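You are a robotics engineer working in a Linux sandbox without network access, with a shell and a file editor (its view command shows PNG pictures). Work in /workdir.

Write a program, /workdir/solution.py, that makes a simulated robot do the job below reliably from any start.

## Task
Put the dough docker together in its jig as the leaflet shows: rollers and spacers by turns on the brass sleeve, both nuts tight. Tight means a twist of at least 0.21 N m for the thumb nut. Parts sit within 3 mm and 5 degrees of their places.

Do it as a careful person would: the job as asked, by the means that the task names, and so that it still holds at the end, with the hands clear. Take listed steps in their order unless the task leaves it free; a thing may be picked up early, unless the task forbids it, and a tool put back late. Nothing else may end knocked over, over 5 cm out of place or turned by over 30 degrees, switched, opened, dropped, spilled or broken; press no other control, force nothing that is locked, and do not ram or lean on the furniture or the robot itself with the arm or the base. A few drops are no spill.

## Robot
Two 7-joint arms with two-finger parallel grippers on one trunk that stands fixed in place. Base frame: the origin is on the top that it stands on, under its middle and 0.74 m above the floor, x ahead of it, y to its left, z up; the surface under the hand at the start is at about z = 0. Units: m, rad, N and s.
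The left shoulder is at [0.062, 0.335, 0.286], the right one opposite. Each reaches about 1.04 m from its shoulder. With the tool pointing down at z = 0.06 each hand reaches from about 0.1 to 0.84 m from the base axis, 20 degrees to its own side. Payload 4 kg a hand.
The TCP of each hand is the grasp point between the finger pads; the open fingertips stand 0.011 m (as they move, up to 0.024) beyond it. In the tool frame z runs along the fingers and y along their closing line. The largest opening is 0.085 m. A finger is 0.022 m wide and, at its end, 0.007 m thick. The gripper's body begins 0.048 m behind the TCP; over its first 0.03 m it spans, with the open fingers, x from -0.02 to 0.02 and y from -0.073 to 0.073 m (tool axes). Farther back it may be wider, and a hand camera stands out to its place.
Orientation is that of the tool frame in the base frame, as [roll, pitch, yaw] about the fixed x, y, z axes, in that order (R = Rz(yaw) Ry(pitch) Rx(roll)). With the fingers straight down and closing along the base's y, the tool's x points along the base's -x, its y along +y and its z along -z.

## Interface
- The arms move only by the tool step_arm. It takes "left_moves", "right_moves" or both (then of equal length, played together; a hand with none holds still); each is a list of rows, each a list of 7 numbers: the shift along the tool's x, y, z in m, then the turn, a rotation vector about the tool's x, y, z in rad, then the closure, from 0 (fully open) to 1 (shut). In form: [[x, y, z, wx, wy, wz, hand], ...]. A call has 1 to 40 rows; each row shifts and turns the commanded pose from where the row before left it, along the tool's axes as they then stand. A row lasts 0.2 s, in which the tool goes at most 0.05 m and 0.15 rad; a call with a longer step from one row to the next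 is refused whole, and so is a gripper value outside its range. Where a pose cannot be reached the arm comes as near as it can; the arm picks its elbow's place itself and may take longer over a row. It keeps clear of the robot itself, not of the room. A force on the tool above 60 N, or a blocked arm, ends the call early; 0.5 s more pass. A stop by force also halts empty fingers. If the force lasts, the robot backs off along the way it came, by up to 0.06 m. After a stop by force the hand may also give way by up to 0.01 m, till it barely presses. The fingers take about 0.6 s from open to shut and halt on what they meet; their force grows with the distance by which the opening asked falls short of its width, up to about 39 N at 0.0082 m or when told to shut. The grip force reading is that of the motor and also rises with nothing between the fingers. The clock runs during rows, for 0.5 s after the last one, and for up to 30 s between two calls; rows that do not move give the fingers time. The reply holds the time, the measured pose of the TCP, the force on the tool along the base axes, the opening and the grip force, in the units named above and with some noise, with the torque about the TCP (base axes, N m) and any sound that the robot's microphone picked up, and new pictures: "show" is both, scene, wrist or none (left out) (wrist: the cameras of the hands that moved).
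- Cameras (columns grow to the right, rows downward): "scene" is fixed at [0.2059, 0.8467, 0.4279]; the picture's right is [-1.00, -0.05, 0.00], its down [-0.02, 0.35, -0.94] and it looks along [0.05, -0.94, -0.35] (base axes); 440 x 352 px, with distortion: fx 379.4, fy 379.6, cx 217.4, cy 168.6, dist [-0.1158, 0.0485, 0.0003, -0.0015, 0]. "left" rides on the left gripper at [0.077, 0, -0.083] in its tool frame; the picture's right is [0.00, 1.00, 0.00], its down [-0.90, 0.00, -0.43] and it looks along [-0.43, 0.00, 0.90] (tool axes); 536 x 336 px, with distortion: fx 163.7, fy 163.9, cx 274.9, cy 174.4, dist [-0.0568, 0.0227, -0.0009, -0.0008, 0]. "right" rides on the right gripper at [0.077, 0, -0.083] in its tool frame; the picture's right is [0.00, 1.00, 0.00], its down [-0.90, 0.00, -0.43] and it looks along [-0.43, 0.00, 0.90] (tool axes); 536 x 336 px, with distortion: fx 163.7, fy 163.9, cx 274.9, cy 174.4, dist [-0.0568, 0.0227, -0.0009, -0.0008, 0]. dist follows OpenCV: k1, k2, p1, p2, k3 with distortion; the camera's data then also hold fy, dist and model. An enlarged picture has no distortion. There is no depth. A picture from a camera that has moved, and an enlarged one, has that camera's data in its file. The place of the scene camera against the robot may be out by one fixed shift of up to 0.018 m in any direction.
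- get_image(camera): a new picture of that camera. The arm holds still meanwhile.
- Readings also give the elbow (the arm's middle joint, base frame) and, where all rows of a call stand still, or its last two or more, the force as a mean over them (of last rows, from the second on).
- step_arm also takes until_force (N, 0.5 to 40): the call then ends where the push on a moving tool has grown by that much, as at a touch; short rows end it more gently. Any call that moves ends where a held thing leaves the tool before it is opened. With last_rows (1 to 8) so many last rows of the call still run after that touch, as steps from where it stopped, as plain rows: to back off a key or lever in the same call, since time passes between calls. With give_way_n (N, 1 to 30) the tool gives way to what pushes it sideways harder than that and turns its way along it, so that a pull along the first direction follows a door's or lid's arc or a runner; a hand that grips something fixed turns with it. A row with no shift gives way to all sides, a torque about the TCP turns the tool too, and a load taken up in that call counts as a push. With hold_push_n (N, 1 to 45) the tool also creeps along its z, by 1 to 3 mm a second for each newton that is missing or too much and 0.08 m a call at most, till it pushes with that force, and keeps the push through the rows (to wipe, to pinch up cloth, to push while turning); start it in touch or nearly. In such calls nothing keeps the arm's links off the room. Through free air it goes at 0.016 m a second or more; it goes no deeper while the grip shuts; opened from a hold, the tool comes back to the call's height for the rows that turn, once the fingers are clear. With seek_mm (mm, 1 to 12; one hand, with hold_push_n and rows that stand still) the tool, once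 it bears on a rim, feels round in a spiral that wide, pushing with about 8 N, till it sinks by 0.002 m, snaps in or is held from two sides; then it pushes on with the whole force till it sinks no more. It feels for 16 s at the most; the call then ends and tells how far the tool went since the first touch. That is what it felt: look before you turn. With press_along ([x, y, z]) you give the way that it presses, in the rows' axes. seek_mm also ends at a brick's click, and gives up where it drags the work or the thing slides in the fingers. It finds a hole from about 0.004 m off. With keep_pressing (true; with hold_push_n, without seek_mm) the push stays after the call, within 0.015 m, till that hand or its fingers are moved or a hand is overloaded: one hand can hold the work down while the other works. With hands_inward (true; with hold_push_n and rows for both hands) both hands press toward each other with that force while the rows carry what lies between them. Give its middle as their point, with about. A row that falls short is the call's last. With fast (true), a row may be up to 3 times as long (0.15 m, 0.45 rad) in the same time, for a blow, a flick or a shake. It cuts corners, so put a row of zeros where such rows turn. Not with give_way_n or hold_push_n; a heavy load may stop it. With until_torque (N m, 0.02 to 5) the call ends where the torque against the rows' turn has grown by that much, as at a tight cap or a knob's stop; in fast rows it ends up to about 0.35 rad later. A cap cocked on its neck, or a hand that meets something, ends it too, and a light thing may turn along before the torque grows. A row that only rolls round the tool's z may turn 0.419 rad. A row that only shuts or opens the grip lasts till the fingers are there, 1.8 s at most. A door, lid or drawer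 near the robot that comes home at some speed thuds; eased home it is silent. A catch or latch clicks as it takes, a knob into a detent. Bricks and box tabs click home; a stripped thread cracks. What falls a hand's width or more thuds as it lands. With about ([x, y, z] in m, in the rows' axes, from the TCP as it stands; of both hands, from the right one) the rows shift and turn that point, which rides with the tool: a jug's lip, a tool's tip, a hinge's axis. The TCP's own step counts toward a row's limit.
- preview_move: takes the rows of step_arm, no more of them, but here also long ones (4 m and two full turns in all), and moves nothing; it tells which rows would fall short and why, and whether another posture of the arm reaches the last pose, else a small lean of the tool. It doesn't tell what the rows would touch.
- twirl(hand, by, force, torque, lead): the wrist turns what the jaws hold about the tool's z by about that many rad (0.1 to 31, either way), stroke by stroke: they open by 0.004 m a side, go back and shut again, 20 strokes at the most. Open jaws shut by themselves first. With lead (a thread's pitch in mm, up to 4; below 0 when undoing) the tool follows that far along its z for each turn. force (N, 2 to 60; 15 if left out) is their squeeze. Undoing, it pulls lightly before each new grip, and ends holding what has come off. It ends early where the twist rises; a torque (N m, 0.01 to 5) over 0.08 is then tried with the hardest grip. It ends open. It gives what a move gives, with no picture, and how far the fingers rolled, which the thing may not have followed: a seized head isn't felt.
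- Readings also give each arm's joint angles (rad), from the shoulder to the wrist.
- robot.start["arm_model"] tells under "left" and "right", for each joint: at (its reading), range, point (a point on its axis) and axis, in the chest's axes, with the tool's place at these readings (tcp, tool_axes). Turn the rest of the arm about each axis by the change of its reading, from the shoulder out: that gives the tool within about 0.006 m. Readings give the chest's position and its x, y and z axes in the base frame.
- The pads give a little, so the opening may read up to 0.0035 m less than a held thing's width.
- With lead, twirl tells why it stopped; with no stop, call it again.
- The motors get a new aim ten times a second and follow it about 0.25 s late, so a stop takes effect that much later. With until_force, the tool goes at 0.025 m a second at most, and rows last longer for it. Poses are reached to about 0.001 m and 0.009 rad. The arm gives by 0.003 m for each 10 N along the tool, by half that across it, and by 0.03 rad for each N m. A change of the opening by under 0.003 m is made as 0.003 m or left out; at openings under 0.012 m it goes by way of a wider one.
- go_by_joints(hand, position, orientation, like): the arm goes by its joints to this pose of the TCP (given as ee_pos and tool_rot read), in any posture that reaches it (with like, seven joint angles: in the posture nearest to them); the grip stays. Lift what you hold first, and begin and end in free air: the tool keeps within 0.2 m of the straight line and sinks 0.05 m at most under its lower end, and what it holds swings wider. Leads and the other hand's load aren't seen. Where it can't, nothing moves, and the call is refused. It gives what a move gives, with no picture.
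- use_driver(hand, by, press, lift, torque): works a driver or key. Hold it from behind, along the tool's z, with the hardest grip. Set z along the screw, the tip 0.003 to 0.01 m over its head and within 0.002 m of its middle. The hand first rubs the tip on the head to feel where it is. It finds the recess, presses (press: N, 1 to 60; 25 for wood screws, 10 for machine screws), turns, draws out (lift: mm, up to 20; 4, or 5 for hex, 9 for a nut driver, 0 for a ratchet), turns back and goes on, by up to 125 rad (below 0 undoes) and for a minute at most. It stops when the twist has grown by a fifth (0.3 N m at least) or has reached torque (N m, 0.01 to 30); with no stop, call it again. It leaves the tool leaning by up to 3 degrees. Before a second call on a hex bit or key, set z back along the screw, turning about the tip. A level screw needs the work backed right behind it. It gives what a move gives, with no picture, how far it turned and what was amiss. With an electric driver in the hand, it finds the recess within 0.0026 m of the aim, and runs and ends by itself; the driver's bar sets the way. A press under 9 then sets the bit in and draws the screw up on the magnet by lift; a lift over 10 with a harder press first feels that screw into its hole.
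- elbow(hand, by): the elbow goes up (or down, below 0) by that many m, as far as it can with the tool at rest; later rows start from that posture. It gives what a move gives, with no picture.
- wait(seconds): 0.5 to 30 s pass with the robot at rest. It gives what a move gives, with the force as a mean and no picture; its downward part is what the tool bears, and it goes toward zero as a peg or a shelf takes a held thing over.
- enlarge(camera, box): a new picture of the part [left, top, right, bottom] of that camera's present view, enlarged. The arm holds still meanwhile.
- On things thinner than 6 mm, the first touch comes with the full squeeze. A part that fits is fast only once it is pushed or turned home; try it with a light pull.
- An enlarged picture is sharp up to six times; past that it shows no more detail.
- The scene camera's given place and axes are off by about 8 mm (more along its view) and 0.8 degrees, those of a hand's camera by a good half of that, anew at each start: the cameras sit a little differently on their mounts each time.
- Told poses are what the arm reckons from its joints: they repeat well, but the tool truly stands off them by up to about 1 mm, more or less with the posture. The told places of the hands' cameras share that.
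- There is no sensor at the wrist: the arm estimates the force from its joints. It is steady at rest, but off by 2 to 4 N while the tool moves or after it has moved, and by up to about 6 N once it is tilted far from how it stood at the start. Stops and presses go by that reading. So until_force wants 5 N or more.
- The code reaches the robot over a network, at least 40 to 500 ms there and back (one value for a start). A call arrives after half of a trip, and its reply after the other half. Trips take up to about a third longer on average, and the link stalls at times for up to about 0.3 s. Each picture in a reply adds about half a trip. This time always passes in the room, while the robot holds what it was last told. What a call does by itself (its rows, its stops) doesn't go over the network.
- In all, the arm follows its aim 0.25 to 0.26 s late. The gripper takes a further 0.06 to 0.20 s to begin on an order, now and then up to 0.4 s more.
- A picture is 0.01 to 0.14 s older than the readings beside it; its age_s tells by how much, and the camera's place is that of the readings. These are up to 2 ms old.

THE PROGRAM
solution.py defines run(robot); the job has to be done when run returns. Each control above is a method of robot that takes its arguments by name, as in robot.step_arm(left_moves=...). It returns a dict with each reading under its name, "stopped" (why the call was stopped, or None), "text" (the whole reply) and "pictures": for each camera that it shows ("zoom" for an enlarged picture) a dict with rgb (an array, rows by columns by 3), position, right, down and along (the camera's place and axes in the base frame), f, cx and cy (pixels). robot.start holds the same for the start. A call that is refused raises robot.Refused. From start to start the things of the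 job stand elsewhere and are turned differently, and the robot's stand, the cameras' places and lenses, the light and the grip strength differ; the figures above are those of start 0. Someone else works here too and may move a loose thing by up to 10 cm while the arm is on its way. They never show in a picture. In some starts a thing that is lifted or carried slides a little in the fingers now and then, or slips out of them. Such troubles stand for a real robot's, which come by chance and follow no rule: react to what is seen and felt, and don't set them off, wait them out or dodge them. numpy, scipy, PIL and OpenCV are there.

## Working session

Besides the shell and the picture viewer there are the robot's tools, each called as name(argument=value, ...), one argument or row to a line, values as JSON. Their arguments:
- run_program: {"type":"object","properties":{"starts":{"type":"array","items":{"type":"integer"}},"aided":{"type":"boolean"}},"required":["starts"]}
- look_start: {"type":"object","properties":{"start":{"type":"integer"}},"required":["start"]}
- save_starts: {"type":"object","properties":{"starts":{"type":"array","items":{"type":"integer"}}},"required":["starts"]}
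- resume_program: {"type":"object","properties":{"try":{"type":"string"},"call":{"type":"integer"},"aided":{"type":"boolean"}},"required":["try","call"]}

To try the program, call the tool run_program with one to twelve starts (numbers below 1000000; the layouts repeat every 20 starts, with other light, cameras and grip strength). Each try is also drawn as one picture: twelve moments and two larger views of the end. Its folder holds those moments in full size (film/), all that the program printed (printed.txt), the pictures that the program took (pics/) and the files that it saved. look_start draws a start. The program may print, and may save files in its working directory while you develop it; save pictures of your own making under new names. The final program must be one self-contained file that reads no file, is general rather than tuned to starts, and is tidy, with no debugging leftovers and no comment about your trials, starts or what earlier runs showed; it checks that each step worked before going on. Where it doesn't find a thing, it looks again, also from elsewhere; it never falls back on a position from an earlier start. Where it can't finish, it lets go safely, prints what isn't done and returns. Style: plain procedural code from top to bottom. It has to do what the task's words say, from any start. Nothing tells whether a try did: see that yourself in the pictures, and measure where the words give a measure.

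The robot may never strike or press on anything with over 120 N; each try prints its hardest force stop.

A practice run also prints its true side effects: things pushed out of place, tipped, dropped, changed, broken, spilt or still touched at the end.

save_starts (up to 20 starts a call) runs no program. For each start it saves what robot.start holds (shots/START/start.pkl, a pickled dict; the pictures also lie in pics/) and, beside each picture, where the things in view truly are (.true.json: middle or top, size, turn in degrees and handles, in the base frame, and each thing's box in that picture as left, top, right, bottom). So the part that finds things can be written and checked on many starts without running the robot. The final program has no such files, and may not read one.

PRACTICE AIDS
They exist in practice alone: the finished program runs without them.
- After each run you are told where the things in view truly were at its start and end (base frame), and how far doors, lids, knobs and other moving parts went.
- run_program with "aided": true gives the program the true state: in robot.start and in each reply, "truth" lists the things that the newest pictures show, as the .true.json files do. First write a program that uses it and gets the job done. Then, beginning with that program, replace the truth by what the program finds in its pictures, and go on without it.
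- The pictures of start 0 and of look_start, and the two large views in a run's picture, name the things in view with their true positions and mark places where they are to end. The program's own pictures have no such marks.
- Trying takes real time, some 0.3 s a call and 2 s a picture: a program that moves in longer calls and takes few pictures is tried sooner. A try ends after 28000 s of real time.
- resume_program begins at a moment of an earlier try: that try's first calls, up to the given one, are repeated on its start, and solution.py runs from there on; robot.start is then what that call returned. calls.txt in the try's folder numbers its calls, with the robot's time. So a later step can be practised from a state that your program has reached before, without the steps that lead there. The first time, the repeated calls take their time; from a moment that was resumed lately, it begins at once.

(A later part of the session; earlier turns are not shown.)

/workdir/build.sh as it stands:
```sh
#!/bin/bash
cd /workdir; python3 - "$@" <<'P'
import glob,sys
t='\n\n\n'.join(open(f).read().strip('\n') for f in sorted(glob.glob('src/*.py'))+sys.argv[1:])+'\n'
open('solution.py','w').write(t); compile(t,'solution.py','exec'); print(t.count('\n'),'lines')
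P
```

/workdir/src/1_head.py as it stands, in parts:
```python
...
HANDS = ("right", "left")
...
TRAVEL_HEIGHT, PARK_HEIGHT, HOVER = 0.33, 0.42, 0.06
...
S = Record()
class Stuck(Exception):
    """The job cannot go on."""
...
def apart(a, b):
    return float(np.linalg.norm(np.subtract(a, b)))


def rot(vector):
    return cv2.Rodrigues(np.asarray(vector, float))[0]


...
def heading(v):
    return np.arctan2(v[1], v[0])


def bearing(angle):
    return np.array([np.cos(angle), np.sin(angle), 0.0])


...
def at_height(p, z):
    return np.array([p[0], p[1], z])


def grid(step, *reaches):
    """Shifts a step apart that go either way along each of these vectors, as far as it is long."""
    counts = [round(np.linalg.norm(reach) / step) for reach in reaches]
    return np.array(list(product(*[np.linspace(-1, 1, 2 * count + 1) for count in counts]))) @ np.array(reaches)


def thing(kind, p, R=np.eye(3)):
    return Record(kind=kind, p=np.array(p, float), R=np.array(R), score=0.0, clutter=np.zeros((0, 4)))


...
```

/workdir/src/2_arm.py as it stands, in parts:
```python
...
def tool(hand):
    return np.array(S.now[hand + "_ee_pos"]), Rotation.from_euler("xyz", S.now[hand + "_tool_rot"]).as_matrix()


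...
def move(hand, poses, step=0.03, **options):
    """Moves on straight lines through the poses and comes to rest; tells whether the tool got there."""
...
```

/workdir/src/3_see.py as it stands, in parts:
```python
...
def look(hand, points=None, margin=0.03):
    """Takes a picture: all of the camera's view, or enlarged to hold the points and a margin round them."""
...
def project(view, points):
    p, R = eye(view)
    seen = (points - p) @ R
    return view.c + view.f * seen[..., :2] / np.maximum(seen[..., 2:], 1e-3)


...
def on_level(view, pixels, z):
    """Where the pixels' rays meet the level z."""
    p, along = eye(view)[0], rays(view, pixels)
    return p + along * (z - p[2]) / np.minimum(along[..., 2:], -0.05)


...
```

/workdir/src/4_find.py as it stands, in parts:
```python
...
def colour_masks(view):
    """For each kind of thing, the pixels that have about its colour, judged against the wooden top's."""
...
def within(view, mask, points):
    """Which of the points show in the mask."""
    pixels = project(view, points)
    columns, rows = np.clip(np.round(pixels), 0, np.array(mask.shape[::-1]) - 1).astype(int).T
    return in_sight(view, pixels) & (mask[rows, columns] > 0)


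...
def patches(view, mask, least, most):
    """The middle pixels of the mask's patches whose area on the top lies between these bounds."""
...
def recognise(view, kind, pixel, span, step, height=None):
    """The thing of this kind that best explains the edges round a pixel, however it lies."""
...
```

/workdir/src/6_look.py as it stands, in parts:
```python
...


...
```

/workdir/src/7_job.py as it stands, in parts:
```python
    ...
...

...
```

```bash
    """Whether a pixel shows the docker itself, a tall thing of the room or a place beyond all reach."""
    ray = np.array([on_level(view, pixel, z) for z in np.arange(0.005, POST_TOP, 0.01)])
    for x in (0.0,) if kind == "plate" else (POST_X, -POST_X):
        if np.hypot(*(ray - on_jig(x, 0))[:, :2].T).min() < 0.022:
            return True
    beside = np.hypot(*(S.room[:, None, :2] - ray[2:, :2]).T).T
    return ((beside < 0.01) & (S.room[:, 2:3] > ray[2:, 2])).any() or all(
        apart(ray[0, :2], S.arms[hand].shoulder[:2]) > 0.95 for hand in S.calibrated)


def note_parts(view, kinds):
    """Brings the list of loose parts, and of bare spots, up to date with a picture."""
    masks = colour_masks(view)
    S.parts = [part for part in S.parts if not in_sight(view, project(view, outline(view, part)[0])).all()
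               or tint(view, masks["empty"], part) < 0.85]
    for kind in kinds:
        for pixel in patches(view, masks[kind], *SHAPES[kind].patch):
            if out_of_question(view, kind, pixel):
                continue
            part = recognise(view, kind, pixel, 0.014 if kind in TUBES else 0.006, 0.002)
            if part.score > 0.52 and tint(view, masks[kind], part) > (0.22 if kind == "sleeve" else 0.38):
                rivals = [other for other in S.parts if apart(other.p[:2], part.p[:2]) < 0.02]
                if not rivals:
                    S.parts.append(part)
                elif part.score > rivals[0].score:
                    vars(rivals[0]).update(vars(part))
    disc = np.vstack([arc(0, 0, 0, radius)[:, :3] for radius in (0.01, 0.025, 0.04)])
    for spot in at_height(np.round(eye(view)[0] / 0.05) * 0.05, 0) + grid(0.05, 0.25 * X, 0.25 * Y):
        if within(view, masks["wood"], spot + disc).all() and all(apart(spot, other) > 0.01 for other in S.bare):
            S.bare.append(spot)


def stereo_points(first, second):
    """The places of the pixels that match between two pictures taken side by side."""
    (p, R), baseline = eye(first), eye(second)[0] - eye(first)[0]
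    right = unit(baseline)
    down = unit(np.cross(R[:, 2], right))
    axes = np.c_[right, down, np.cross(right, down)]
    flat = np.dstack(np.meshgrid(np.arange(-360, 260), np.arange(-170, 170))) / first.f
    along = np.dstack([flat, np.ones(flat.shape[:2])]) @ axes.T
    pixels = [project(view, eye(view)[0] + along) for view in (first, second)]
    matcher = cv2.StereoSGBM_create(0, 96, 7, P1=1200, P2=4700, disp12MaxDiff=1, uniquenessRatio=12,
                                    speckleWindowSize=80, speckleRange=1)
    disparity = matcher.compute(sample(first.rgb, pixels[0]), sample(second.rgb, pixels[1])) / 16
    points = p + along * (first.f * np.linalg.norm(baseline) / np.maximum(disparity, 1))[..., None]
    return points[in_sight(first, pixels[0]) & in_sight(second, project(second, points)) & (disparity > 8)]


def map_room(pairs):
    """Columns for the tall things round the work, such as the leaflets."""
    points = np.vstack([stereo_points(*pair) for pair in pairs])
    points = points[(points[:, 2] > 0.04) & (points[:, 2] < 0.3)]
    for view in [view for pair in pairs for view in pair]:
        seen_through = cv2.erode(colour_masks(view)["empty"].astype(np.uint8), np.ones((5, 5)))
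        points = points[~within(view, seen_through, points)]
    known = [*robot_columns()[:, :2], on_jig(POST_X, 0)[:2], on_jig(-POST_X, 0)[:2]]
    for place, radius in zip(known, [0.11] * (len(known) - 2) + [0.06] * 2):
        points = points[np.hypot(*(points[:, :2] - place).T) > radius]
    cells, index = np.unique(np.round(points[:, :2] / 0.015), axis=0, return_inverse=True)
    heights = [points[index.ravel() == k, 2] for k in range(len(cells))]
    S.room = np.array([[*(0.015 * cell), np.percentile(z, 90) + 0.01, 0.011] for cell, z in zip(cells, heights)
                       if len(z) >= 8 and z.max() > 0]).reshape(-1, 4)
    crowd = np.array([len(near) for near in cKDTree(S.room[:, :2]).query_ball_point(S.room[:, :2], 0.06)], int)
    S.room = S.room[crowd >= 14]
E
cat > src/6_look.py <<'E'
# ---------------------------------------------------------------- looking round

def go_above(point, forward, height):
    """Brings a camera high above a point, as near as an arm can; returns the way, or None.

    The way's second pose lies a little to the side, for a stereo picture.
    """
    columns, ways = tall_things(), []
    places = [point] + [point + reach * bearing(k * np.pi / 3) for reach in (0.1, 0.2) for k in range(6)]
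    for hand, place, turn in product(S.calibrated or HANDS, places, np.arange(-np.pi, np.pi, np.pi / 4)):
        p, R = overhead(hand, (place, rot((heading(forward) + turn) * Z) @ DOWN), height)
        inward = np.sign((0.4 - apart(p[:2], S.arms[hand].shoulder[:2])) * (p - S.arms[hand].shoulder) @ R[:, 1])
        way = plan_way(hand, [(p, R), (p + 0.05 * (inward or 1) * R[:, 1], R)], WIDEST, columns, height)
        if way:
            way.cost += abs(wrapped(turn, np.pi)) + 0.3 * abs(turn) + 15 * apart(p[:2], point[:2]) + (hand != S.busy)
            ways.append(way)
    for way in sorted(ways, key=lambda way: way.cost)[:16:3]:
        if go_high(way):
            open_wide(way.hand)
            return way
    return None


def open_wide(hand):
    if S.asked[hand] < WIDEST:
        set_fingers(hand, WIDEST)


def look_down(hand, point):
    """An enlarged picture of the top round a point."""
    return look(hand, at_height(point, 0), 0.17)


def find_jig():
    for x, y in ((0.36, 0.1), (0.36, 0.45), (0.36, -0.3), (0.6, 0.0), (0.2, 0.0), (0.2, 0.7), (0.2, -0.7)):
        way = go_above(np.array([x, y, 0.0]), X, 0.40)
        if way:
            wide = look(way.hand)
            masks = colour_masks(wide)
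            for pixel in patches(wide, masks["jig"], 0.012, 0.032) + patches(wide, masks["jig"] | masks["plate"], 0.012, 0.032):
                middle = on_level(wide, pixel, 0.01)
                view = look(way.hand, middle, 0.13)
                jig = recognise(view, "jig", project(view, at_height(middle, 0)), 0.018, 0.003, height=0.0)
                if jig.score > 0.45:
                    S.jig = thing("jig", on_level(view, project(view, jig.p), 0.0), rot(heading(jig.R[:, 0]) * Z))
                    return
    raise Stuck("the jig is not to be seen")


def vantages(along, across):
    """Points on either side of the jig, in a winding order, and the way that the camera faces there."""
    side = S.jig.R[:, 1] * (np.sign(S.jig.R[:, 1] @ (S.jig.p + 0.01 * X)) or 1)
    points = [S.jig.p + x * S.jig.R[:, 0] + y * side for k, x in enumerate(along) for y in across[::(-1) ** k]]
    if apart(points[-1], tool(S.busy)[0]) < apart(points[0], tool(S.busy)[0]):
        points.reverse()
    return [(point, side) for point in points]


def survey():
    """Finds the jig and which way round it is, the tall things about it and the loose parts."""
    find_jig()
    tiles, pairs = [], []
    for point, forward in vantages((0.3, 0.0, -0.3), (-0.13, 0.13)):
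        way = go_above(point, forward, 0.36)
        if way:
            tiles.append(look_down(way.hand, point))
            first = look(way.hand)
            if move(way.hand, way.poses[1:]):
                pairs.append((first, look(way.hand)))
    if not pairs:
        raise Stuck("the top cannot be looked over")
    field = grid(0.01, 0.13 * S.jig.R[:, 0], 0.15 * S.jig.R[:, 1])
    blue = [sum(within(view, colour_masks(view)["board"], on_jig(x, 0) + field).sum() for view, _ in pairs) for x in (0.26, -0.26)]
    if blue[0] > blue[1]:
        S.jig.R = rot(np.pi * Z) @ S.jig.R
    map_room(pairs)
    for hand in sorted(HANDS, key=lambda hand: hand != S.busy):
        calibrate(hand, 0.0) or calibrate(hand, 0.4)
    if not S.calibrated:
        raise Stuck("neither hand camera could be calibrated on the jig")
    map_room(pairs)
    for view in tiles:
        note_parts(view, SHAPES)


def calibrate(hand, twist):
    """Looks at the jig from several sides, to learn where it is and how the camera sits on this hand."""
    columns, square, leaning = tall_things(), [], []
    for yaw in np.arange(0, 2 * np.pi, np.pi / 8):
        R = rot(yaw * Z) @ DOWN
        square.append(plan_way(hand, [(on_jig(0, 0.215) - 0.04 * R[:, 0], R)], WIDEST, columns))
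        leaning.append(plan_way(hand, [(on_jig(0, 0.2) - 0.02 * R[:, 0], R @ rot(0.45 * Y))], WIDEST, columns))
    square, leaning = list(filter(None, square)), list(filter(None, leaning))
    if len(square) < 6 or not leaning:
        return False
    middle = np.clip(np.median([way.angles[1][6] for way in square]), -1.0, 1.0) + twist
    picks, views = [(square, middle - 1.5), (square, middle), (leaning, middle), (square, middle + 1.5)], []
    for ways, angle in picks if joints(hand)[6] < middle else picks[::-1]:
        for way in sorted(ways, key=lambda way: abs(way.angles[1][6] - angle) + 0.3 * way.cost)[:3]:
            if go_high(way) and go_low(way):
                views.append(look(hand, [on_jig(x, z) for x in (-0.075, 0.075) for z in (0, 0.1)], 0.045))
                break
    return len(views) >= 3 and fit_mount(hand, views)


def fit_mount(hand, views):
    """Fits the jig's place and the camera's seat together; tells whether they explain the pictures."""
    S.mount_error[hand] = np.zeros(6)
    seen = [thing("jig", S.jig.p, S.jig.R) for _ in views]
    for view, jig in zip(views, seen):
        search(view, jig, 0.003, [0.03 * X, 0.03 * Y], np.outer([-0.06, -0.03, 0, 0.03, 0.06], Z))
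    slopes = np.vstack([np.c_[np.eye(2), -view.R[:2, :2]] for view in views])
    guess = np.linalg.lstsq(slopes, np.concatenate([jig.p[:2] for jig in seen]), rcond=None)[0]
    S.mount_error[hand][:2] = guess[2:]
    jig = thing("jig", at_height(guess, 0), max(seen, key=lambda jig: jig.score).R)
    fit(views, jig, [0.01, 0.01, 0.0003, 1e-6, 1e-6, 0.05], np.repeat([0.007, 0.005, 0.003, 0.002, 0.001], 4),
        mount_doubt=[0.005, 0.005, 0.012, 0.01, 0.01, 0.01])
    if jig.score > 0.6:
        S.jig = S.calibrated[hand] = jig
    return jig.score > 0.6


def find(kind):
    """A loose part of this kind; if none is known, it is sought where it went missing and then all round."""
    places = [(point, X) for point in S.missed]
    places += vantages((0.2, -0.2), (-0.2, 0.05)) + vantages((0.45, 0.15, -0.15, -0.45), (-0.3, -0.05, 0.2))
    S.missed = []
    while all(part.kind != kind for part in S.parts):
        if not places:
            raise Stuck(f"no loose {kind} is to be seen within reach")
        point, forward = places.pop(0)
        way = go_above(point, forward, TRAVEL_HEIGHT)
        if way:
            note_parts(look_down(way.hand, point), S.wanted)
    return min((part for part in S.parts if part.kind == kind), key=lambda part: (part.score < 0.68, apart(part.p, S.jig.p)))


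def ends_of(part):
    reach = POST_X * part.R[:, 0] if part.kind == "plate" else SHAPES[part.kind].half * part.R[:, 2]
    return [part.p + reach, part.p - reach]


def examine(hand, part):
    """Looks at a part from close by and from higher up; updates its pose and tells whether it is there."""
    near = look(hand, ends_of(part), 0.045)
    move(hand, [overhead(hand, S.aim[hand], S.aim[hand][0][2] + HOVER)])
    far = look(hand, ends_of(part), 0.06)
    seen = recognise(near, part.kind, project(near, part.p), 0.015, 0.0015)
    search(far, seen, 0.001, [0.025 * unit(seen.p - eye(near)[0])])
    fit([near, far], seen, [0.005, 0.005, 0.005, 0.1, 0.1, 0.1])
    if abs(seen.R[2, 2]) > np.cos(0.13):
        seen.R = swing(seen.R[:, 2], Z) @ seen.R
        fit([near, far], seen, [0.005, 0.005, 0.005, 1e-6, 1e-6, 0.1])
        rest = seen.p[2] - underside(seen.kind)
        support = min((0.0, BOARD_TOP, PLATE_REST), key=lambda level: abs(level - rest))
        if abs(support - rest) < 0.0025:
            seen.p = on_level(near, project(near, seen.p), support + underside(seen.kind))
            fit([near, far], seen, [0.002, 0.002, 1e-6, 1e-6, 1e-6, 0.05], (0.0008, 0.0006))
    masks = colour_masks(far)
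    if seen.score < 0.42 or tint(far, masks["empty"], seen) > 0.7:
        return False
    around = at_height(seen.p, 0.004) + grid(0.004, 0.06 * X, 0.06 * Y)
    strange = ~masks["empty"] & (cv2.dilate(cover(far, seen).astype(np.uint8), np.ones((13, 13))) == 0)
    strange = cv2.morphologyEx(strange.astype(np.uint8), cv2.MORPH_OPEN, np.ones((7, 7)))
    tops = np.where(within(far, strange, around), 0.02, np.where(within(far, masks["board"], around), BOARD_TOP, 0))
    seen.clutter = np.c_[around[:, :2], tops, np.full(len(tops), 0.002)][tops > 0]
    vars(part).update(vars(seen))
    return True


def in_base(held, pose):
    return thing(held.kind, pose[0] + pose[1] @ held.p, pose[1] @ held.R)


def measure_in_hand(hand):
    """Looks at the held part, which may have slid, and updates its pose in the fingers."""
    held = S.held[hand]
    view = look(hand, ends_of(in_base(held, tool(hand))), 0.012 + min(SHAPES[held.kind].width / 2, 0.022))
    p, R = view.tool
    stay, slid = in_base(held, view.tool), in_base(held, view.tool)
    search(view, stay, 0.0005, [0.002 * R[:, 0], 0.002 * R[:, 2]])
    fit([view], stay, [0.002, 0.0005, 0.001, 0.004, 0.01, 0.01], axes=R)
    search(view, slid, 0.001, [0.012 * R[:, 0], 0.012 * R[:, 2]], np.outer(np.arange(-0.5, 0.51, 0.05), R[:, 1]))
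    fit([view], slid, [0.004, 0.0005, 0.004, 0.01, 0.1, 0.01], axes=R)
    seen = slid if slid.score > stay.score + 0.06 else stay
    S.held[hand] = thing(held.kind, R.T @ (seen.p - p), R.T @ seen.R)
    S.held[hand].score = seen.score


def find_posts(hand, xs):
    """Looks at the tips of these posts and shifts the jig to where they are, for the frame has some play."""
    shifts = []
    for x in xs:
        post = thing("post", on_jig(x, POST_TOP))
        view = look(hand, post.p, 0.012)
        search(view, post, 0.0004, [0.003 * X, 0.003 * Y])
        fit([view], post, [0.001, 0.001, 1e-6, 1e-6, 1e-6, 1e-6], (0.0008, 0.0006, 0.0005))
        if post.score > 0.5:
            shifts.append(post.p - on_jig(x, POST_TOP))
    if shifts:
        S.jig.p = S.jig.p + at_height(np.mean(shifts, axis=0), 0)


def height_on_post(hand, step):
    """How far above its place the step's part is seen on its post; None if it is not seen there."""
    refused = []
    for _ in range(3):
        way = go(lambda others: plan_over_post(hand, step.x, [0.185], refused + others))
        if way is None:
            break
        part = thing(step.kind, on_jig(step.x, step.z), rot(step.turn * Z) @ S.jig.R)
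        view = look(hand, ends_of(part) + [on_jig(step.x, POST_TOP)], 0.035)
        rise_to = min(0.025, (POST_TOP + 0.008 - step.z) / 2 + 0.002)
        part.p = part.p + (rise_to - 0.004) * Z
        turns = np.outer(np.arange(-3, 3) * PIN_STEP / 6 if step.kind == "roller" else [0], Z)
        search(view, part, 0.0007, [0.0007 * X, 0.0007 * Y, rise_to * Z], turns)
        fit([view], part, [0.0005, 0.0005, 0.002, 1e-6, 1e-6, 0.03], (0.001, 0.0008, 0.0006))
        if part.score > 0.4:
            return part.p[2] - step.z
        refused.append(way)
    return None
E
git mv 2>/dev/null; mv src/6_job.py src/7_job.py
cat > src/7_job.py <<'E'
# ---------------------------------------------------------------- the job

def begin(robot):
    vars(S).clear()
    S.robot, S.now = robot, dict(robot.start)
    S.arms = {hand: read_arm(hand) for hand in HANDS}
    S.aim = {hand: tool(hand) for hand in HANDS}
    S.asked = {hand: WIDEST for hand in HANDS}
    S.mount, S.mount_error = {}, {hand: np.zeros(6) for hand in HANDS}
    for hand in HANDS:
        (p, R), picture = tool(hand), robot.start["pictures"][hand]
        S.mount[hand] = R.T @ (picture["position"] - p), R.T @ camera_axes(picture)
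    S.busy, S.held, S.calibrated, S.wood = None, {}, {}, {}
    S.jig, S.room, S.stack_top = None, np.zeros((0, 4)), FRAME_TOP
    S.parts, S.bare, S.missed, S.wanted = [], [], [], set(SHAPES)


def leaflet():
    """The steps: the part, where along the frame and how high its middle ends, and how it is turned."""
    steps = [("sleeve", POST_X, (FRAME_TOP + SLEEVE_TOP) / 2, 0.0)]
    for k in range(9):
        steps.append(("spacer" if k % 2 else "roller", POST_X, FRAME_TOP + 0.01 * k + 0.005, (k % 4 == 2) * PIN_STEP / 2))
    steps += [("grip", -POST_X, (FRAME_TOP + SLEEVE_TOP) / 2, 0.0), ("plate", 0.0, (SLEEVE_TOP + PLATE_TOP) / 2, 0.0)]
    steps += [("nut", x, PLATE_TOP + underside("nut"), 0.0) for x in (POST_X, -POST_X)]
    return [Record(kind=kind, x=x, z=z, turn=turn) for kind, x, z, turn in steps]


def forget(part):
    S.parts = [other for other in S.parts if other is not part]


def grasp(way, part):
    """Goes down from above the part and grips it; tells whether it is in the fingers."""
    hand, (p, R) = way.hand, way.poses[1]
    set_fingers(hand, way.width)
    guarded = 0.035 if part.kind in TUBES and upright(part) else 0.02
    move(hand, [(p + guarded * Z, R)]) and move(hand, [(p, R)], until_force=6)
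    if apart(tool(hand)[0], p) < 0.0025:
        set_fingers(hand, 0.0)
        S.held[hand] = way.held
        if not lost(hand):
            move(hand, [(p + 0.025 * Z, R)], step=0.01)
            return True
        del S.held[hand]
        set_fingers(hand, way.width)
    move(hand, way.poses[:1])
    open_wide(hand)
    return False


def take(step):
    """Finds the step's part, looks at it from close by and grips it; returns the hand that holds it, or None."""
    part, refused = find(step.kind), []
    glanced, examined, looks = False, None, 0
    while len(refused) < 8:
        way = plan_grasp(part, step, refused)
        if way is None:
            break
        hand, near = way.hand, way.hand == S.busy and close_by(way)
        if not (near or go_high(way)):
            refused.append(way)
            continue
        if examined != hand or not near and looks < 3:
            examined = None
            open_wide(hand)
        if not glanced:
            glanced = True
            note_parts(look_down(hand, part.p), S.wanted)
            if all(other is not part for other in S.parts):
                break
        elif not go_low(way):
            refused.append(way)
        elif examined is None:
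            examined, looks = hand, looks + 1
            if looks > 8 or not examine(hand, part):
                break
        elif grasp(way, part):
            forget(part)
            return hand
        else:
            examined = None
            refused.append(way)
    forget(part)
    S.missed = [at_height(part.p, 0)]
    return None


def let_go(hand):
    """Opens the fingers a little and lifts them clear."""
    set_fingers(hand, SHAPES[S.held.pop(hand).kind].width + 0.012)
    move(hand, [overhead(hand, S.aim[hand], S.aim[hand][0][2] + 0.045)], step=0.02)


def lower_onto_post(hand, step):
    """Brings the held part down over its post; tells whether it went on."""
    below = underside(step.kind)
    for _ in range(4):
        way = go(lambda refused: plan_placing(hand, S.held[hand], step, refused))
        if way is None or lost(hand):
            return False
        measure_in_hand(hand)
        find_posts(hand, (POST_X, -POST_X) if step.kind == "plate" else (step.x,))
        held = S.held[hand]
        clear = carrying(held, on_jig(step.x, POST_TOP + 0.018 + below), way.yaw)
        if not move(hand, [clear], step=0.015):
            continue
        lowest = lowest_hold(held, step) - 0.0005
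        move(hand, [carrying(held, on_jig(step.x, lowest), way.yaw)], step=0.02, until_force=8)
        bottom = in_base(held, tool(hand)).p[2] - below
        if lost(hand) or bottom < {"nut": POST_TOP - 0.003, "plate": SLEEVE_TOP + 0.003}.get(step.kind, SLEEVE_TOP - 0.007):
            return True
        move(hand, [clear], step=0.015)
    return False


def set_down(hand):
    """Stands the held part on a bare spot, to take it afresh."""
    way = go(lambda refused: plan_setting_down(hand, S.held[hand], refused))
    if way and not lost(hand):
        measure_in_hand(hand)
        p, R = carrying(S.held[hand], way.centre, way.yaw)
        move(hand, [(p + 0.015 * Z, R)]) and move(hand, [(p - 0.002 * Z, R)], until_force=5)
    S.missed = [at_height(tool(hand)[0], 0)]
    let_go(hand)


def press_down(hand, step):
    """Pushes a part that hangs on its post down with the fingertips."""
    width = 2 * SHAPES[step.kind].bore + 0.003
    lowest = max(step.z + SHAPES[step.kind].half + fingertip(width), POST_TOP - 0.042)
    way = go(lambda refused: plan_over_post(hand, step.x, [0.2, lowest], refused))
    if way:
        set_fingers(hand, width)
        move(hand, way.poses[1:], step=0.02, until_force=12)
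        move(hand, way.poses[:1])
        open_wide(hand)


def twist_stroke(hand, pose):
    """Turns the nut on with the hardest grip, until the fingers ride over its knurl; returns the twist reached."""
    def turned(angle):
        move(hand, [(pose[0], pose[1] @ rot(angle * Z))])
        return S.now[hand + "_moment"][2]

    angles = np.linspace(-0.45, 0.45, 19)
    set_fingers(hand, 0.042)
    idle = np.mean([turned(angle) for angle in np.r_[angles[::-2], angles[2:10:2], angles[6::-2]]])
    set_fingers(hand, 0.0)
    twists = [0.0, 0.0]
    for angle in angles[1:]:
        twists.append(turned(angle) - idle)
        if np.mean(twists[-2:]) > TOO_TIGHT:
            break
    set_fingers(hand, 0.042)
    return np.convolve(twists, np.ones(3) / 3).max()


def screw_on(hand, step, above):
    """Runs the nut that sits on its post down the thread and tightens it; tells whether it is tight."""
    home = step.z + SHAPES["nut"].half - SHAPES["nut"].depth + fingertip(SHAPES["nut"].width)
    way = go(lambda refused: plan_over_post(hand, step.x, [0.185, home + above, home], refused, wrist_room=2.0))
    if way is None:
        return False
    set_fingers(hand, 0.042)
    move(hand, way.poses[1:2], until_force=6)
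    for _ in range(8):
        reply = call("twirl", hand=hand, by=12.0, force=15, torque=SNUG, lead=THREAD_PITCH_MM)
        if reply["stopped"] or tool(hand)[0][2] < home - 0.003:
            break
    S.aim[hand], twists = tool(hand), []
    if "twist" in (reply["stopped"] or ""):
        pose = at_height(way.poses[2][0], max(home, tool(hand)[0][2])), way.poses[2][1]
        while len(twists) < 2 or len(twists) < 5 and twists[-1] < TIGHT:
            twists.append(twist_stroke(hand, pose))
    set_fingers(hand, 0.045)
    move(hand, [shifted(hand, 0.04 * Z)])
    return max(twists, default=0.0) > TIGHT


def put_on(step):
    """Fetches the step's part and puts it on its post; returns the hand and how far above its place the part is."""
    for _ in range(10):
        hand = take(step)
        if hand is None:
            continue
        if not lower_onto_post(hand, step) and not lost(hand):
            set_down(hand)
            continue
        S.missed = [at_height(tool(hand)[0], 0)]
        let_go(hand)
        above = height_on_post(hand, step)
        if above is not None:
            S.missed = []
            return hand, above
    raise Stuck(f"the {step.kind} could not be brought to its post")


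def do_step(step):
    hand, above = put_on(step)
    for _ in range(3):
        if step.kind == "nut":
            done = screw_on(hand, step, above)
        elif above > 0.004:
            done = press_down(hand, step) or True
        else:
            return
        above = height_on_post(hand, step)
        if above is None:
            break
        if done and above < 0.004:
            return
    raise Stuck(f"the {step.kind} did not go home")


def run(robot):
    begin(robot)
    steps = leaflet()
    try:
        survey()
        while steps:
            S.wanted = {step.kind for step in steps}
            S.parts = [part for part in S.parts if part.kind in S.wanted]
            do_step(steps[0])
            if steps[0].kind in ("roller", "spacer"):
                S.stack_top = steps[0].z + SHAPES[steps[0].kind].half
            steps.pop(0)
    except (Stuck, robot.Refused) as trouble:
        print(f"Stopped: {trouble}. Not done: {', '.join(step.kind for step in steps)}.")
    for hand in HANDS:
        rise(hand)
E
python3 - <<'P'
t=open('/workdir/src/5_plan.py').read()
t=t.replace('''def tall_things(part=None, post=None):''','''def robot_columns():
    """Columns for the arms' feet and the mast between them."""
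    return np.array([[*S.arms[hand].shoulder[:2], 0.3, 0.05] for hand in HANDS] + [[-0.05, 0, 0.1, 0.055], [-0.05, 0, 0.8, 0.025]])


def tall_things(part=None, post=None):''')
t=t.replace('''    columns = [[*S.arms[hand].shoulder[:2], 0.3, 0.05] for hand in HANDS] + [[-0.05, 0, 0.1, 0.055], [-0.05, 0, 0.8, 0.025]]
    for x''','''    columns = list(robot_columns())
    for x''')
open('/workdir/src/5_plan.py','w').write(t)
P
rm dev/aid.py dev/peek.py
cat > dev/log.py <<'E'
import pickle, time as _time
_LOG=open('log.txt','w')
def say(*a): print(round(S.now['clock']),*a,file=_LOG,flush=True)
def mm(v): return np.round(np.asarray(v)*1e3,1).tolist()
def plain(v): return {k:x for k,x in vars(v).items() if k not in('tone','tensors')}
def overlay(name,v,things):
    im=v.rgb[:,:,::-1].copy()
    for t in things:
        for u in project(v,outline(v,t)[0]):
            if abs(u).max()<2000: cv2.circle(im,tuple(np.round(u*16).astype(int).tolist()),12,(0,0,255),-1,cv2.LINE_AA,4)
    cv2.imwrite(f"o_{S.now['clock']:06.1f}_{name}.jpg",im)
def wrap(name,after,before=None):
    f=globals()[name]
    def g(*a,**k):
        b=before(*a,**k) if before else None
        r=f(*a,**k); after(r,b,*a,**k); return r
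    globals()[name]=g
FITS=[]; DUMP=dict(pairs=None,tiles=[],calib=[],examine=[],hand=[],post=[])
def _f(r,b,views,part,*a,**k): FITS.append((views,part)); del FITS[:-40]
wrap('fit',_f)
def _call(r,b,control,**k):
    extra=[l for l in r['text'].split('\n') if l and not l.startswith(('left','right','chest','clock','stopped','fingers rolled','strokes'))]
    if (r['stopped'] and 'as much as was asked' not in r['stopped']) or extra or control=='twirl': say('   !',control,r['stopped'],extra,mm(tool(S.busy or 'left')[0]),r.get('fingers rolled',''))
wrap('call',_call)
wrap('find_jig',lambda r,b: say('jig',mm(S.jig.p),round(np.degrees(heading(S.jig.R[:,0]))),round(FITS[-1][1].score,2)))
def _room(r,b,pairs): say('room',len(S.room)); DUMP['pairs']=[[plain(v) for v in p] for p in pairs]
wrap('map_room',_room)
def _fm(r,b,hand,views): DUMP['calib'].append([plain(v) for v in views]); say('calib',hand,mm(FITS[-1][1].p),np.round(S.mount_error[hand]*[1e3,1e3,1e3,57.3,57.3,57.3],2).tolist(),round(FITS[-1][1].score,2))
wrap('fit_mount',_fm)
def _np(r,b,view,kinds):
    DUMP['tiles'].append(plain(view))
    if S.surveyed:
        new=[(p.kind,mm(p.p),round(p.score,2)) for p in S.parts if all(p is not o for o in b)]; gone=[(p.kind,mm(p.p)) for p in b if all(p is not o for o in S.parts)]
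        if new or gone: say('  noted new',new,'gone',gone); overlay('note',view,S.parts)
wrap('note_parts',_np,lambda *a: list(S.parts))
def _sv(r,b): S.surveyed=True; DUMP['ntiles']=len(DUMP['tiles']); say('parts',*[f"{p.kind}{np.round(p.p*1e3).astype(int).tolist()}{'' if upright(p) else 'T'}:{p.score:.2f}" for p in sorted(S.parts,key=lambda p:p.kind)],'bare',len(S.bare))
wrap('survey',_sv,lambda: setattr(S,'surveyed',False))
def _ex(r,b,hand,part):
    views,seen=FITS[-1]; DUMP['examine'].append(([plain(v) for v in views],part.kind,b,seen.p,seen.R))
    say('examine',hand,part.kind,r,mm(seen.p),'moved',mm(seen.p-b),'tilt',round(np.degrees(np.arccos(min(1,abs(seen.R[2,2]))))),round(seen.score,2),'clutter',len(seen.clutter)); overlay('ex',views[0],[seen])
wrap('examine',_ex,lambda hand,part: part.p.copy())
wrap('grasp',lambda r,b,way,part: say('  grasp',r,'lean',round(np.degrees(np.arccos(min(1,-way.poses[1][1][2,2])))),'cost',round(way.cost,2),'w',opening(way.hand),S.now[way.hand+'_grip_force']))
def _mh(r,h0,hand):
    h=S.held[hand]; v=FITS[-1][0][0]; DUMP['hand'].append((plain(v),h0.kind,h0.p,h0.R))
    say('  in hand',mm(h.p-h0.p),np.round(np.degrees(h0.R@turn_between(h0.R,h.R)),1).tolist(),'stay/slid',round(FITS[-2][1].score,2),round(FITS[-1][1].score,2),'w',opening(hand)); overlay('hand',v,[in_base(h,v.tool)])
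wrap('measure_in_hand',_mh,lambda hand: S.held[hand])
wrap('find_posts',lambda r,b,hand,xs: say('  post',mm(S.jig.p-b)[:2],[round(f[1].score,2) for f in FITS[-len(xs):]]),lambda *a: S.jig.p.copy())
wrap('lower_onto_post',lambda r,b,hand,step: say('  lowered',r,'LOST' if lost(hand) else '',mm(in_base(S.held[hand],tool(hand)).p[2]-underside(step.kind)),S.now[hand+'_wrist_force'],bool(S.now['stopped'])))
def _hp(r,b,hand,step):
    v,p=FITS[-1]; DUMP['post'].append((plain(v[0]),vars(step),S.jig.p,S.jig.R)); say('  on post',step.kind,r and mm(r),round(p.score,2)); overlay('on',v[0],[p])
wrap('height_on_post',_hp)
wrap('twist_stroke',lambda r,b,*a: say('  twist',round(r,2)))
wrap('screw_on',lambda r,b,*a: say('  screwed',r))
wrap('set_down',lambda r,b,*a: say('  SET DOWN'))
wrap('press_down',lambda r,b,*a: say('  PRESSED'))
wrap('take',lambda r,b,step: r or say('  TAKE FAILED',step.kind))
wrap('plan_grasp',lambda r,b,part,step,refused: (r is None or refused) and say('  plan',part.kind,mm(part.p),r and r.hand,'refused',len(refused)))
_run=run
def run(robot):
    t0=_time.process_time()
    try: _run(robot)
    finally:
        say('cpu',round(_time.process_time()-t0))
        DUMP.update(mount=S.mount,err=S.mount_error,jigs={h:(j.p,j.R) for h,j in S.calibrated.items()},arms={h:vars(a) for h,a in S.arms.items()},room=S.room)
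        pickle.dump(DUMP,open('dump.pkl','wb'))
E
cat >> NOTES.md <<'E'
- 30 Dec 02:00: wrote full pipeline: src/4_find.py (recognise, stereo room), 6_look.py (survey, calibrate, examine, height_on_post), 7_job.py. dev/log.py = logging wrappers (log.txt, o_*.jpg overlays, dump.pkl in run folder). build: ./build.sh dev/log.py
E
./build.sh dev/log.py && python3 -m pyflakes solution.py 2>/dev/null | head; df -h /workdir | tail -1
```

```text
1407 lines
/dev/vda        252G  1.8G   80G   3% /
```

```bash
cd /workdir && python3 - <<'P'
t=open('src/6_look.py').read()
old=t[t.index('def find_jig():'):t.index('    for hand in sorted(HANDS, key=lambda hand: hand != S.busy):')]
new='''def find_jig():
    """Finds the jig, and by the blue board on its right which way round it stands."""
    for x, y in ((0.36, 0.1), (0.36, 0.45), (0.36, -0.3), (0.6, 0.0), (0.2, 0.0), (0.2, 0.7), (0.2, -0.7)):
        way = go_above(np.array([x, y, 0.0]), X, 0.40)
        if way is None:
            continue
        wide = look(way.hand)
        masks = colour_masks(wide)
        for pixel in patches(wide, masks["jig"], 0.012, 0.032) + patches(wide, masks["jig"] | masks["plate"], 0.012, 0.032):
            middle = at_height(on_level(wide, pixel, 0.01), 0)
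            view = look(way.hand, middle, 0.13)
            jig = recognise(view, "jig", project(view, middle), 0.018, 0.003, height=0.0)
            middle, yaw = on_level(view, project(view, jig.p), 0.0), heading(jig.R[:, 0])
            field = middle + grid(0.01, 0.12 * bearing(yaw), 0.12 * bearing(yaw + np.pi / 2))
            blue = [within(wide, masks["board"], field - 0.25 * bearing(yaw + turn)).sum() for turn in (0, np.pi)]
            if jig.score > 0.45 and max(blue) > 60 + 3 * min(blue):
                S.jig = thing("jig", middle, rot((yaw + np.pi * np.argmax(blue)) * Z))
                return
    raise Stuck("the jig and the parts board are not to be seen")


def vantages(along, across):
    """Points round the jig, in a winding order."""
    points = [S.jig.p + S.jig.R @ [x, y, 0] for k, x in enumerate(along) for y in across[::(-1) ** k]]
    return points if apart(points[0], tool(S.busy)[0]) < apart(points[-1], tool(S.busy)[0]) else points[::-1]


def survey():
    """Finds the jig, the tall things about it and the loose parts, and calibrates the cameras."""
    find_jig()
    tiles, pairs = [], []
    for point in vantages((0.3, 0.0, -0.3), (-0.13, 0.13)):
        way = go_above(point, -S.jig.R[:, 1], 0.36)
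        if way:
            tiles.append(look_down(way.hand, point))
            first = look(way.hand)
            if move(way.hand, way.poses[1:]):
                pairs.append((first, look(way.hand)))
    if not pairs:
        raise Stuck("the top cannot be looked over")
    map_room(pairs)
'''
t=t.replace(old,new)
t=t.replace('''    places = [(point, X) for point in S.missed]
    places += vantages((0.2, -0.2), (-0.2, 0.05)) + vantages((0.45, 0.15, -0.15, -0.45), (-0.3, -0.05, 0.2))
''','''    places = S.missed + vantages((0.2, -0.2), (-0.05, 0.2)) + vantages((0.45, 0.15, -0.15, -0.45), (-0.2, 0.05, 0.3))
''')
t=t.replace('''        point, forward = places.pop(0)
        way = go_above(point, forward, TRAVEL_HEIGHT)''','''        point = places.pop(0)
        way = go_above(point, -S.jig.R[:, 1], TRAVEL_HEIGHT)''')
open('src/6_look.py','w').write(t)
t=open('src/7_job.py').read()
t=t.replace('''    idle = np.mean([turned(angle) for angle in np.r_[angles[::-2], angles[2:10:2], angles[6::-2]]])
''','''    turned(angles[0])
    idle = np.mean([turned(angle) for angle in angles[2::2]])
    turned(angles[0])
''')
open('src/7_job.py','w').write(t)
t=open('src/4_find.py').read()
t=t.replace(" and z.max() > 0]","]")
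open('src/4_find.py','w').write(t)
P
./build.sh dev/log.py
```

```text
1406 lines
```

run_program(
  starts=[41],
)

```text
start 41: the program ran to its end; ended at 1228 s after 860 calls; force stops 1, the hardest at 62 N; side effects: dk frame tipped; dk frame was pushed out of place; picture: runs/016_start41/film.png
truly, at the start (base frame, m): brass sleeve middle [0.466, -0.305, 0.054], turned -86.0 degrees; wooden grip middle [0.443, -0.085, 0.046], turned 96.0 degrees; pin roller middle [0.252, 0.247, 0.005], turned 63.0 degrees; pin roller middle [0.218, 0.123, 0.005], turned -97.0 degrees; pin roller middle [0.391, 0.273, 0.005], turned -170.0 degrees; pin roller middle [0.377, 0.091, 0.005], turned 146.0 degrees; pin roller middle [0.489, 0.121, 0.005], turned 152.0 degrees; green spacer middle [0.302, 0.07, 0.005], turned 40.0 degrees; green spacer middle [0.274, -0.067, 0.005], turned -49.0 degrees; green spacer middle [0.263, -0.207, 0.005], turned -161.0 degrees; green spacer middle [0.21, -0.196, 0.005], turned 105.0 degrees; side plate middle [0.389, -0.355, 0.021], turned -86.0 degrees; thumb nut middle [0.16, -0.129, 0.007], turned 17.0 degrees; thumb nut middle [0.321, -0.426, 0.015], turned -31.0 degrees; docker leaflet middle [0.67, 0.112, 0.133], turned -92.0 degrees; blue parts board middle [0.389, -0.355, 0.015], turned -86.0 degrees
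truly, at the end (base frame, m): brass sleeve middle [0.455, -0.046, 0.029], turned -98.0 degrees; wooden grip middle [0.446, -0.156, 0.025], turned 86.0 degrees; pin roller middle [0.475, -0.047, 0.028], turned 89.0 degrees; pin roller middle [0.454, -0.046, 0.028], turned -91.0 degrees; pin roller middle [0.495, -0.05, 0.028], turned -31.0 degrees; pin roller middle [0.414, -0.043, 0.03], turned 84.0 degrees; pin roller middle [0.434, -0.045, 0.03], turned 81.0 degrees; green spacer middle [0.484, -0.048, 0.027], turned -106.0 degrees; green spacer middle [0.425, -0.044, 0.03], turned -95.0 degrees; green spacer middle [0.444, -0.046, 0.029], turned 80.0 degrees; green spacer middle [0.464, -0.047, 0.028], turned -88.0 degrees; side plate middle [0.499, -0.105, 0.025], turned -95.0 degrees; thumb nut middle [0.513, -0.051, 0.025], turned -108.0 degrees; thumb nut middle [0.321, -0.426, 0.015], turned -31.0 degrees; docker frame middle [0.456, -0.102, 0.027], turned -95.0 degrees; docker leaflet middle [0.67, 0.112, 0.133], turned -92.0 degrees
Stopped: the nut did not go home. Not done: nut, nut.
```

```bash
cd /workdir; cut -c1-420 $(ls -d runs/*_start41 | tail -1)/log.txt
```

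```text
8 jig [360.1, -111.8, 0.0] 90 0.42
39 room 480
68 calib right [360.2, -109.4, -0.1] [2.36, -2.16, -4.32, -0.35, 0.48, -0.1] 0.81
106 calib left [360.4, -112.1, 0.1] [-0.08, -0.6, 0.25, -0.11, -0.05, -0.01] 0.82
106 room 502
106 parts grip[443, -87, 48]:0.62 nut[160, -131, 9]:0.81 nut[322, -426, 16]:0.89 plate[388, -355, 22]:0.84 roller[378, 90, 10]:0.79 roller[489, 117, 8]:0.78 roller[392, 270, 9]:0.78 roller[251, 244, 9]:0.73 roller[218, 119, 8]:0.77 sleeve[467, -311, 49]:0.92 spacer[302, 67, 5]:0.87 spacer[275, -70, 5]:0.90 spacer[262, -209, 7]:0.90 spacer[210, -197, 7]:0.91 bare 76
129 examine right sleeve True [466.2, -304.3, 51.5] moved [-1.3, 6.3, 2.3] tilt 0 0.91 clutter 674
138   grasp True lean 0 cost 0.05 w 0.0137 29.6
145   in hand [-0.2, 0.1, -0.2] [0.0, 0.2, -0.0] stay/slid 0.87 0.85 w 0.0137
145   post [0.3, -0.2] [0.74]
152   lowered True  16.2 [0.6, -0.1, -1.6] False
156   on post sleeve -2.5 0.62
167 examine right roller True [377.4, 91.0, 5.0] moved [-0.2, 1.1, -5.2] tilt 0 0.85 clutter 4
175   grasp True lean 0 cost 0.13 w 0.0548 29.8
182   in hand [-1.0, 0.1, 1.0] [0.0, -0.1, -0.2] stay/slid 0.77 0.77 w 0.0548
182   post [0.5, 0.1] [0.83]
188   lowered True  60.4 [0.7, -0.1, 1.3] False
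194   on post roller -2.3 0.62
213 examine right spacer True [273.8, -66.8, 5.0] moved [-1.2, 0.3, -0.2] tilt 0 0.89 clutter 156
222   grasp True lean 0 cost 0.47 w 0.0271 30.3
229   in hand [-0.5, 0.1, 1.2] [-0.0, -0.2, -0.0] stay/slid 0.8 0.8 w 0.0271
229   post [-0.5, 0.4] [0.76]
235   lowered True  55.5 [1.3, 0.5, 2.9] False
242   on post spacer -2.8 0.64
253 examine right roller True [488.6, 121.5, 5.0] moved [-0.1, 4.6, -3.4] tilt 0 0.85 clutter 0
261   grasp True lean 0 cost 0.12 w 0.0548 29.7
269   in hand [-1.0, 0.1, 1.3] [-0.1, -0.1, -0.1] stay/slid 0.81 0.81 w 0.0548
269   post [-0.2, -0.2] [0.77]
275   lowered True  60.3 [0.7, 0.0, 0.7] False
282   on post roller -3.6 0.59
296 examine right spacer True [262.0, -206.9, 5.0] moved [-0.5, -0.2, -0.1] tilt 0 0.93 clutter 110
305   grasp True lean 10 cost 1.22 w 0.0271 30.0
314   in hand [0.1, 0.1, 0.8] [-0.0, 0.0, -0.0] stay/slid 0.81 0.81 w 0.0271
314   post [0.3, 0.1] [0.77]
320   lowered True  54.4 [-0.5, 0.6, 1.6] False
329   on post spacer -1.0 0.64
339 examine right roller True [217.6, 123.0, 5.0] moved [-1.6, 1.4, -3.0] tilt 0 0.85 clutter 0
348   grasp True lean 0 cost 0.13 w 0.0548 29.6
355   in hand [-0.7, 0.1, 1.5] [-0.0, -0.1, 0.1] stay/slid 0.83 0.83 w 0.0548
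355   post [-0.4, 0.3] [0.82]
361   lowered True  60.3 [0.5, -1.1, 0.7] False
368   on post roller -3.1 0.63
388 examine left spacer True [210.2, -197.6, 5.0] moved [0.5, -2.2, -0.3] tilt 0 0.92 clutter 7
397   grasp True lean 0 cost 0.18 w 0.0281 30.1
403   in hand [-1.2, -2.1, 0.4] [-0.0, -0.1, 0.0] stay/slid 0.81 0.35 w 0.0281
403   post [0.4, 0.3] [0.82]
409   in hand [0.1, -0.1, -0.1] [0.0, -0.1, 0.0] stay/slid 0.81 0.81 w 0.0281
409   post [0.2, 0.2] [0.83]
415   in hand [0.0, 0.0, -0.1] [0.1, -0.1, 0.0] stay/slid 0.82 0.82 w 0.0281
415   post [0.2, 0.0] [0.83]
421   in hand [-0.0, 0.0, -0.0] [0.1, -0.1, 0.0] stay/slid 0.82 0.82 w 0.0276
421   post [-0.4, 0.1] [0.83]
426   lowered False  144.3 [2.1, -2.1, -0.3] False
432   in hand [0.1, 0.0, -0.2] [0.1, -0.0, 0.0] stay/slid 0.84 0.84 w 0.0276
438   SET DOWN
443   noted new [('spacer', [401.8, 47.4, 7.9], 0.91)] gone []
447 examine left spacer True [302.7, 68.2, 5.0] moved [0.5, -1.7, 0.8] tilt 0 0.91 clutter 0
456   grasp True lean 0 cost 0.36 w 0.0264 29.6
462   in hand [2.2, -1.3, -1.3] [0.0, -0.0, -0.0] stay/slid 0.4 0.38 w 0.0264
462   post [0.2, -0.4] [0.85]
469   in hand [-1.4, -0.8, 1.5] [0.0, -0.2, 0.0] stay/slid 0.71 0.71 w 0.0264
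469   post [-0.2, 0.0] [0.79]
475   in hand [-0.2, -0.1, 0.2] [0.1, -0.1, 0.0] stay/slid 0.74 0.75 w 0.0264
475   post [-0.2, -0.1] [0.81]
482   in hand [0.2, 0.0, -0.5] [0.1, -0.3, 0.0] stay/slid 0.75 0.76 w 0.0268
482   post [0.3, -0.4] [0.81]
486   lowered False  144.9 [1.9, -0.8, 0.5] False
492   in hand [-0.1, 0.0, 0.1] [0.1, -0.3, 0.0] stay/slid 0.76 0.77 w 0.0268
498   SET DOWN
509 examine left spacer True [402.2, 46.8, 5.0] moved [0.4, -0.6, -2.9] tilt 0 0.91 clutter 27
518   grasp True lean 0 cost 0.19 w 0.0271 30.5
524   in hand [2.5, -1.5, -2.0] [0.0, 0.1, -0.0] stay/slid 0.51 0.41 w 0.0271
524   post [-0.2, 0.1] [0.86]
531   in hand [-2.3, -0.7, 3.1] [0.1, 0.4, -0.0] stay/slid 0.73 0.73 w 0.0268
531   post [0.1, -0.4] [0.82]
537   in hand [-0.1, -0.1, 0.0] [0.1, -0.2, -0.0] stay/slid 0.74 0.75 w 0.0268
537   post [0.0, 0.0] [0.82]
543   in hand [-0.1, -0.0, -0.1] [0.1, -0.1, -0.0] stay/slid 0.74 0.76 w 0.0268
543   post [-0.1, 0.0] [0.81]
549   lowered False  144.1 [1.3, 0.4, 2.4] False
555   in hand [0.1, 0.0, -0.2] [0.1, -0.1, -0.0] stay/slid 0.78 0.8 w 0.0268
561   SET DOWN
577   noted new [('spacer', [452.0, 46.6, 7.1], 0.91)] gone []
583 examine left spacer True [452.2, 46.7, 5.0] moved [0.2, 0.6, -1.9] tilt 0 0.92 clutter 0
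592   grasp True lean 0 cost 0.19 w 0.0271 30.2
599   in hand [1.7, -1.3, -3.1] [0.0, 0.3, -0.0] stay/slid 0.48 0.36 w 0.0271
599   post [0.3, -0.3] [0.76]
605   in hand [-3.1, -0.8, 3.7] [0.1, 5.6, 0.0] stay/slid 0.39 0.8 w 0.0268
605   post [0.0, 0.3] [0.74]
612   in hand [0.5, -0.0, -0.7] [0.0, -1.0, -0.0] stay/slid 0.8 0.83 w 0.0268
612   post [-0.6, -0.3] [0.87]
618   lowered True  66.3 [2.1, -1.4, 0.2] False
624   on post spacer -1.5 0.66
645 examine right roller True [250.9, 247.1, 5.0] moved [-2.1, 3.7, -3.2] tilt 0 0.83 clutter 0
654   grasp True lean 0 cost 0.12 w 0.0548 29.6
661   in hand [-1.2, 0.1, 1.6] [-0.1, -0.0, 0.0] stay/slid 0.82 0.82 w 0.0548
661   post [0.1, -1.1] [0.76]
667   lowered True  76.2 [0.1, -0.6, 0.2] False
670   on post roller -1.7 0.67
679   noted new [('spacer', [199.5, -50.7, 6.6], 0.89)] gone []
685 examine right spacer True [199.7, -51.5, 5.0] moved [-0.2, 0.0, -0.8] tilt 0 0.92 clutter 1
697   grasp False lean 0 cost 0.58 w 0.0852 0.2
697   plan spacer [199.7, -51.5, 5.0] right refused 1
700 examine right spacer False [206.2, -54.1, 0.0] moved [6.5, -2.6, -5.0] tilt 0 0.04 clutter 0
700   TAKE FAILED spacer
706   noted new [('spacer', [275.8, -26.2, 5.0], 0.89)] gone []
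712 examine right spacer True [275.6, -26.5, 5.0] moved [-0.4, -0.3, -0.2] tilt 0 0.89 clutter 115
721   grasp True lean 0 cost 0.29 w 0.0281 30.0
727   in hand [-0.7, 0.1, 0.8] [-0.0, -0.0, -0.0] stay/slid 0.83 0.83 w 0.0281
727   post [0.2, 0.0] [0.76]
732   lowered True  86.9 [1.1, 0.8, 1.8] False
736   on post spacer -1.5 0.66
747 examine right roller True [390.5, 274.0, 5.0] moved [-1.4, 4.2, -3.1] tilt 0 0.85 clutter 0
755   grasp True lean 0 cost 0.12 w 0.0548 29.4
763   in hand [-1.3, 0.1, 1.2] [-0.0, -0.2, -0.0] stay/slid 0.83 0.82 w 0.0548
763   post [-0.4, -0.0] [0.8]
768   lowered True  96.5 [0.7, 0.2, 1.6] False
772   on post roller -2.2 0.72
780 examine right grip True [442.4, -84.0, 46.0] moved [-1.0, 0.4, 1.3] tilt 0 0.83 clutter 151
789   grasp True lean 0 cost 0.24 w 0.0268 29.7
795   in hand [-0.9, 0.2, 1.5] [0.1, 0.0, -0.0] stay/slid 0.77 0.76 w 0.0268
795   post [-0.8, 0.0] [0.78]
803   lowered True  16.9 [1.3, 0.2, 0.4] False
807   on post grip -1.2 0.66
818 examine right plate True [389.1, -354.1, 20.5] moved [0.3, -0.1, -0.5] tilt 0 0.91 clutter 661
827   grasp True lean 0 cost 0.28 w 0.0319 29.8
834   in hand [-1.1, 0.3, 0.9] [-0.0, -0.3, 0.1] stay/slid 0.85 0.85 w 0.0319
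834   post [0.9, 0.2] [0.84, 0.28]
838   lowered True  108.8 [1.1, 0.4, -0.1] False
842   on post plate -1.9 0.62
854 examine right nut True [160.1, -127.7, 9.0] moved [1.1, -1.5, -3.6] tilt 0 0.8 clutter 0
863   grasp True lean 10 cost 1.04 w 0.03 29.8
870   in hand [-0.6, 0.1, 0.3] [0.0, 0.2, -0.0] stay/slid 0.66 0.66 w 0.03
870   post [0.8, 0.4] [0.72]
873   lowered True  121.6 [0.9, 1.1, 2.4] True
877   on post nut 7.0 0.7
933    ! twirl None [] [360.0, -54.3, 147.4] 12.008
993    ! twirl None [] [360.0, -55.5, 144.8] 12.008
1054    ! twirl None [] [360.5, -55.9, 142.8] 12.008
1072    ! twirl the twist at the wrist rose to the torque asked for [] [360.2, -56.1, 143.1] 2.094
1102   twist 0.2
1128   twist 0.0
1154   twist 0.12
1181   twist 0.0
1207   twist 0.07
1209   screwed False
1212    ! go_by_joints stopped (right hand): the force on the tool passed its limit at 62 N (the readings are from after the stop); the commanded pose is now the measured one ['stops so far: 1, the hardest at 62 N'] [325.3, -85.9, 155.6] 
1213    ! step_arm None ['stops so far: 1, the hardest at 62 N'] [325.4, -86.5, 247.8] 
1220    ! go_by_joints None ['stops so far: 1, the hardest at 62 N'] [360.8, -54.7, 330.1] 
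1221    ! step_arm None ['stops so far: 1, the hardest at 62 N'] [360.5, -54.7, 185.3] 
1224    ! step_arm None ['stops so far: 1, the hardest at 62 N'] [360.6, -54.7, 185.6] 
1226    ! step_arm None ['stops so far: 1, the hardest at 62 N'] [360.8, -54.6, 185.3] 
1226   on post nut None 0.03
1228    ! step_arm None ['stops so far: 1, the hardest at 62 N'] [360.3, -54.6, 330.2] 
1228 cpu 33
```

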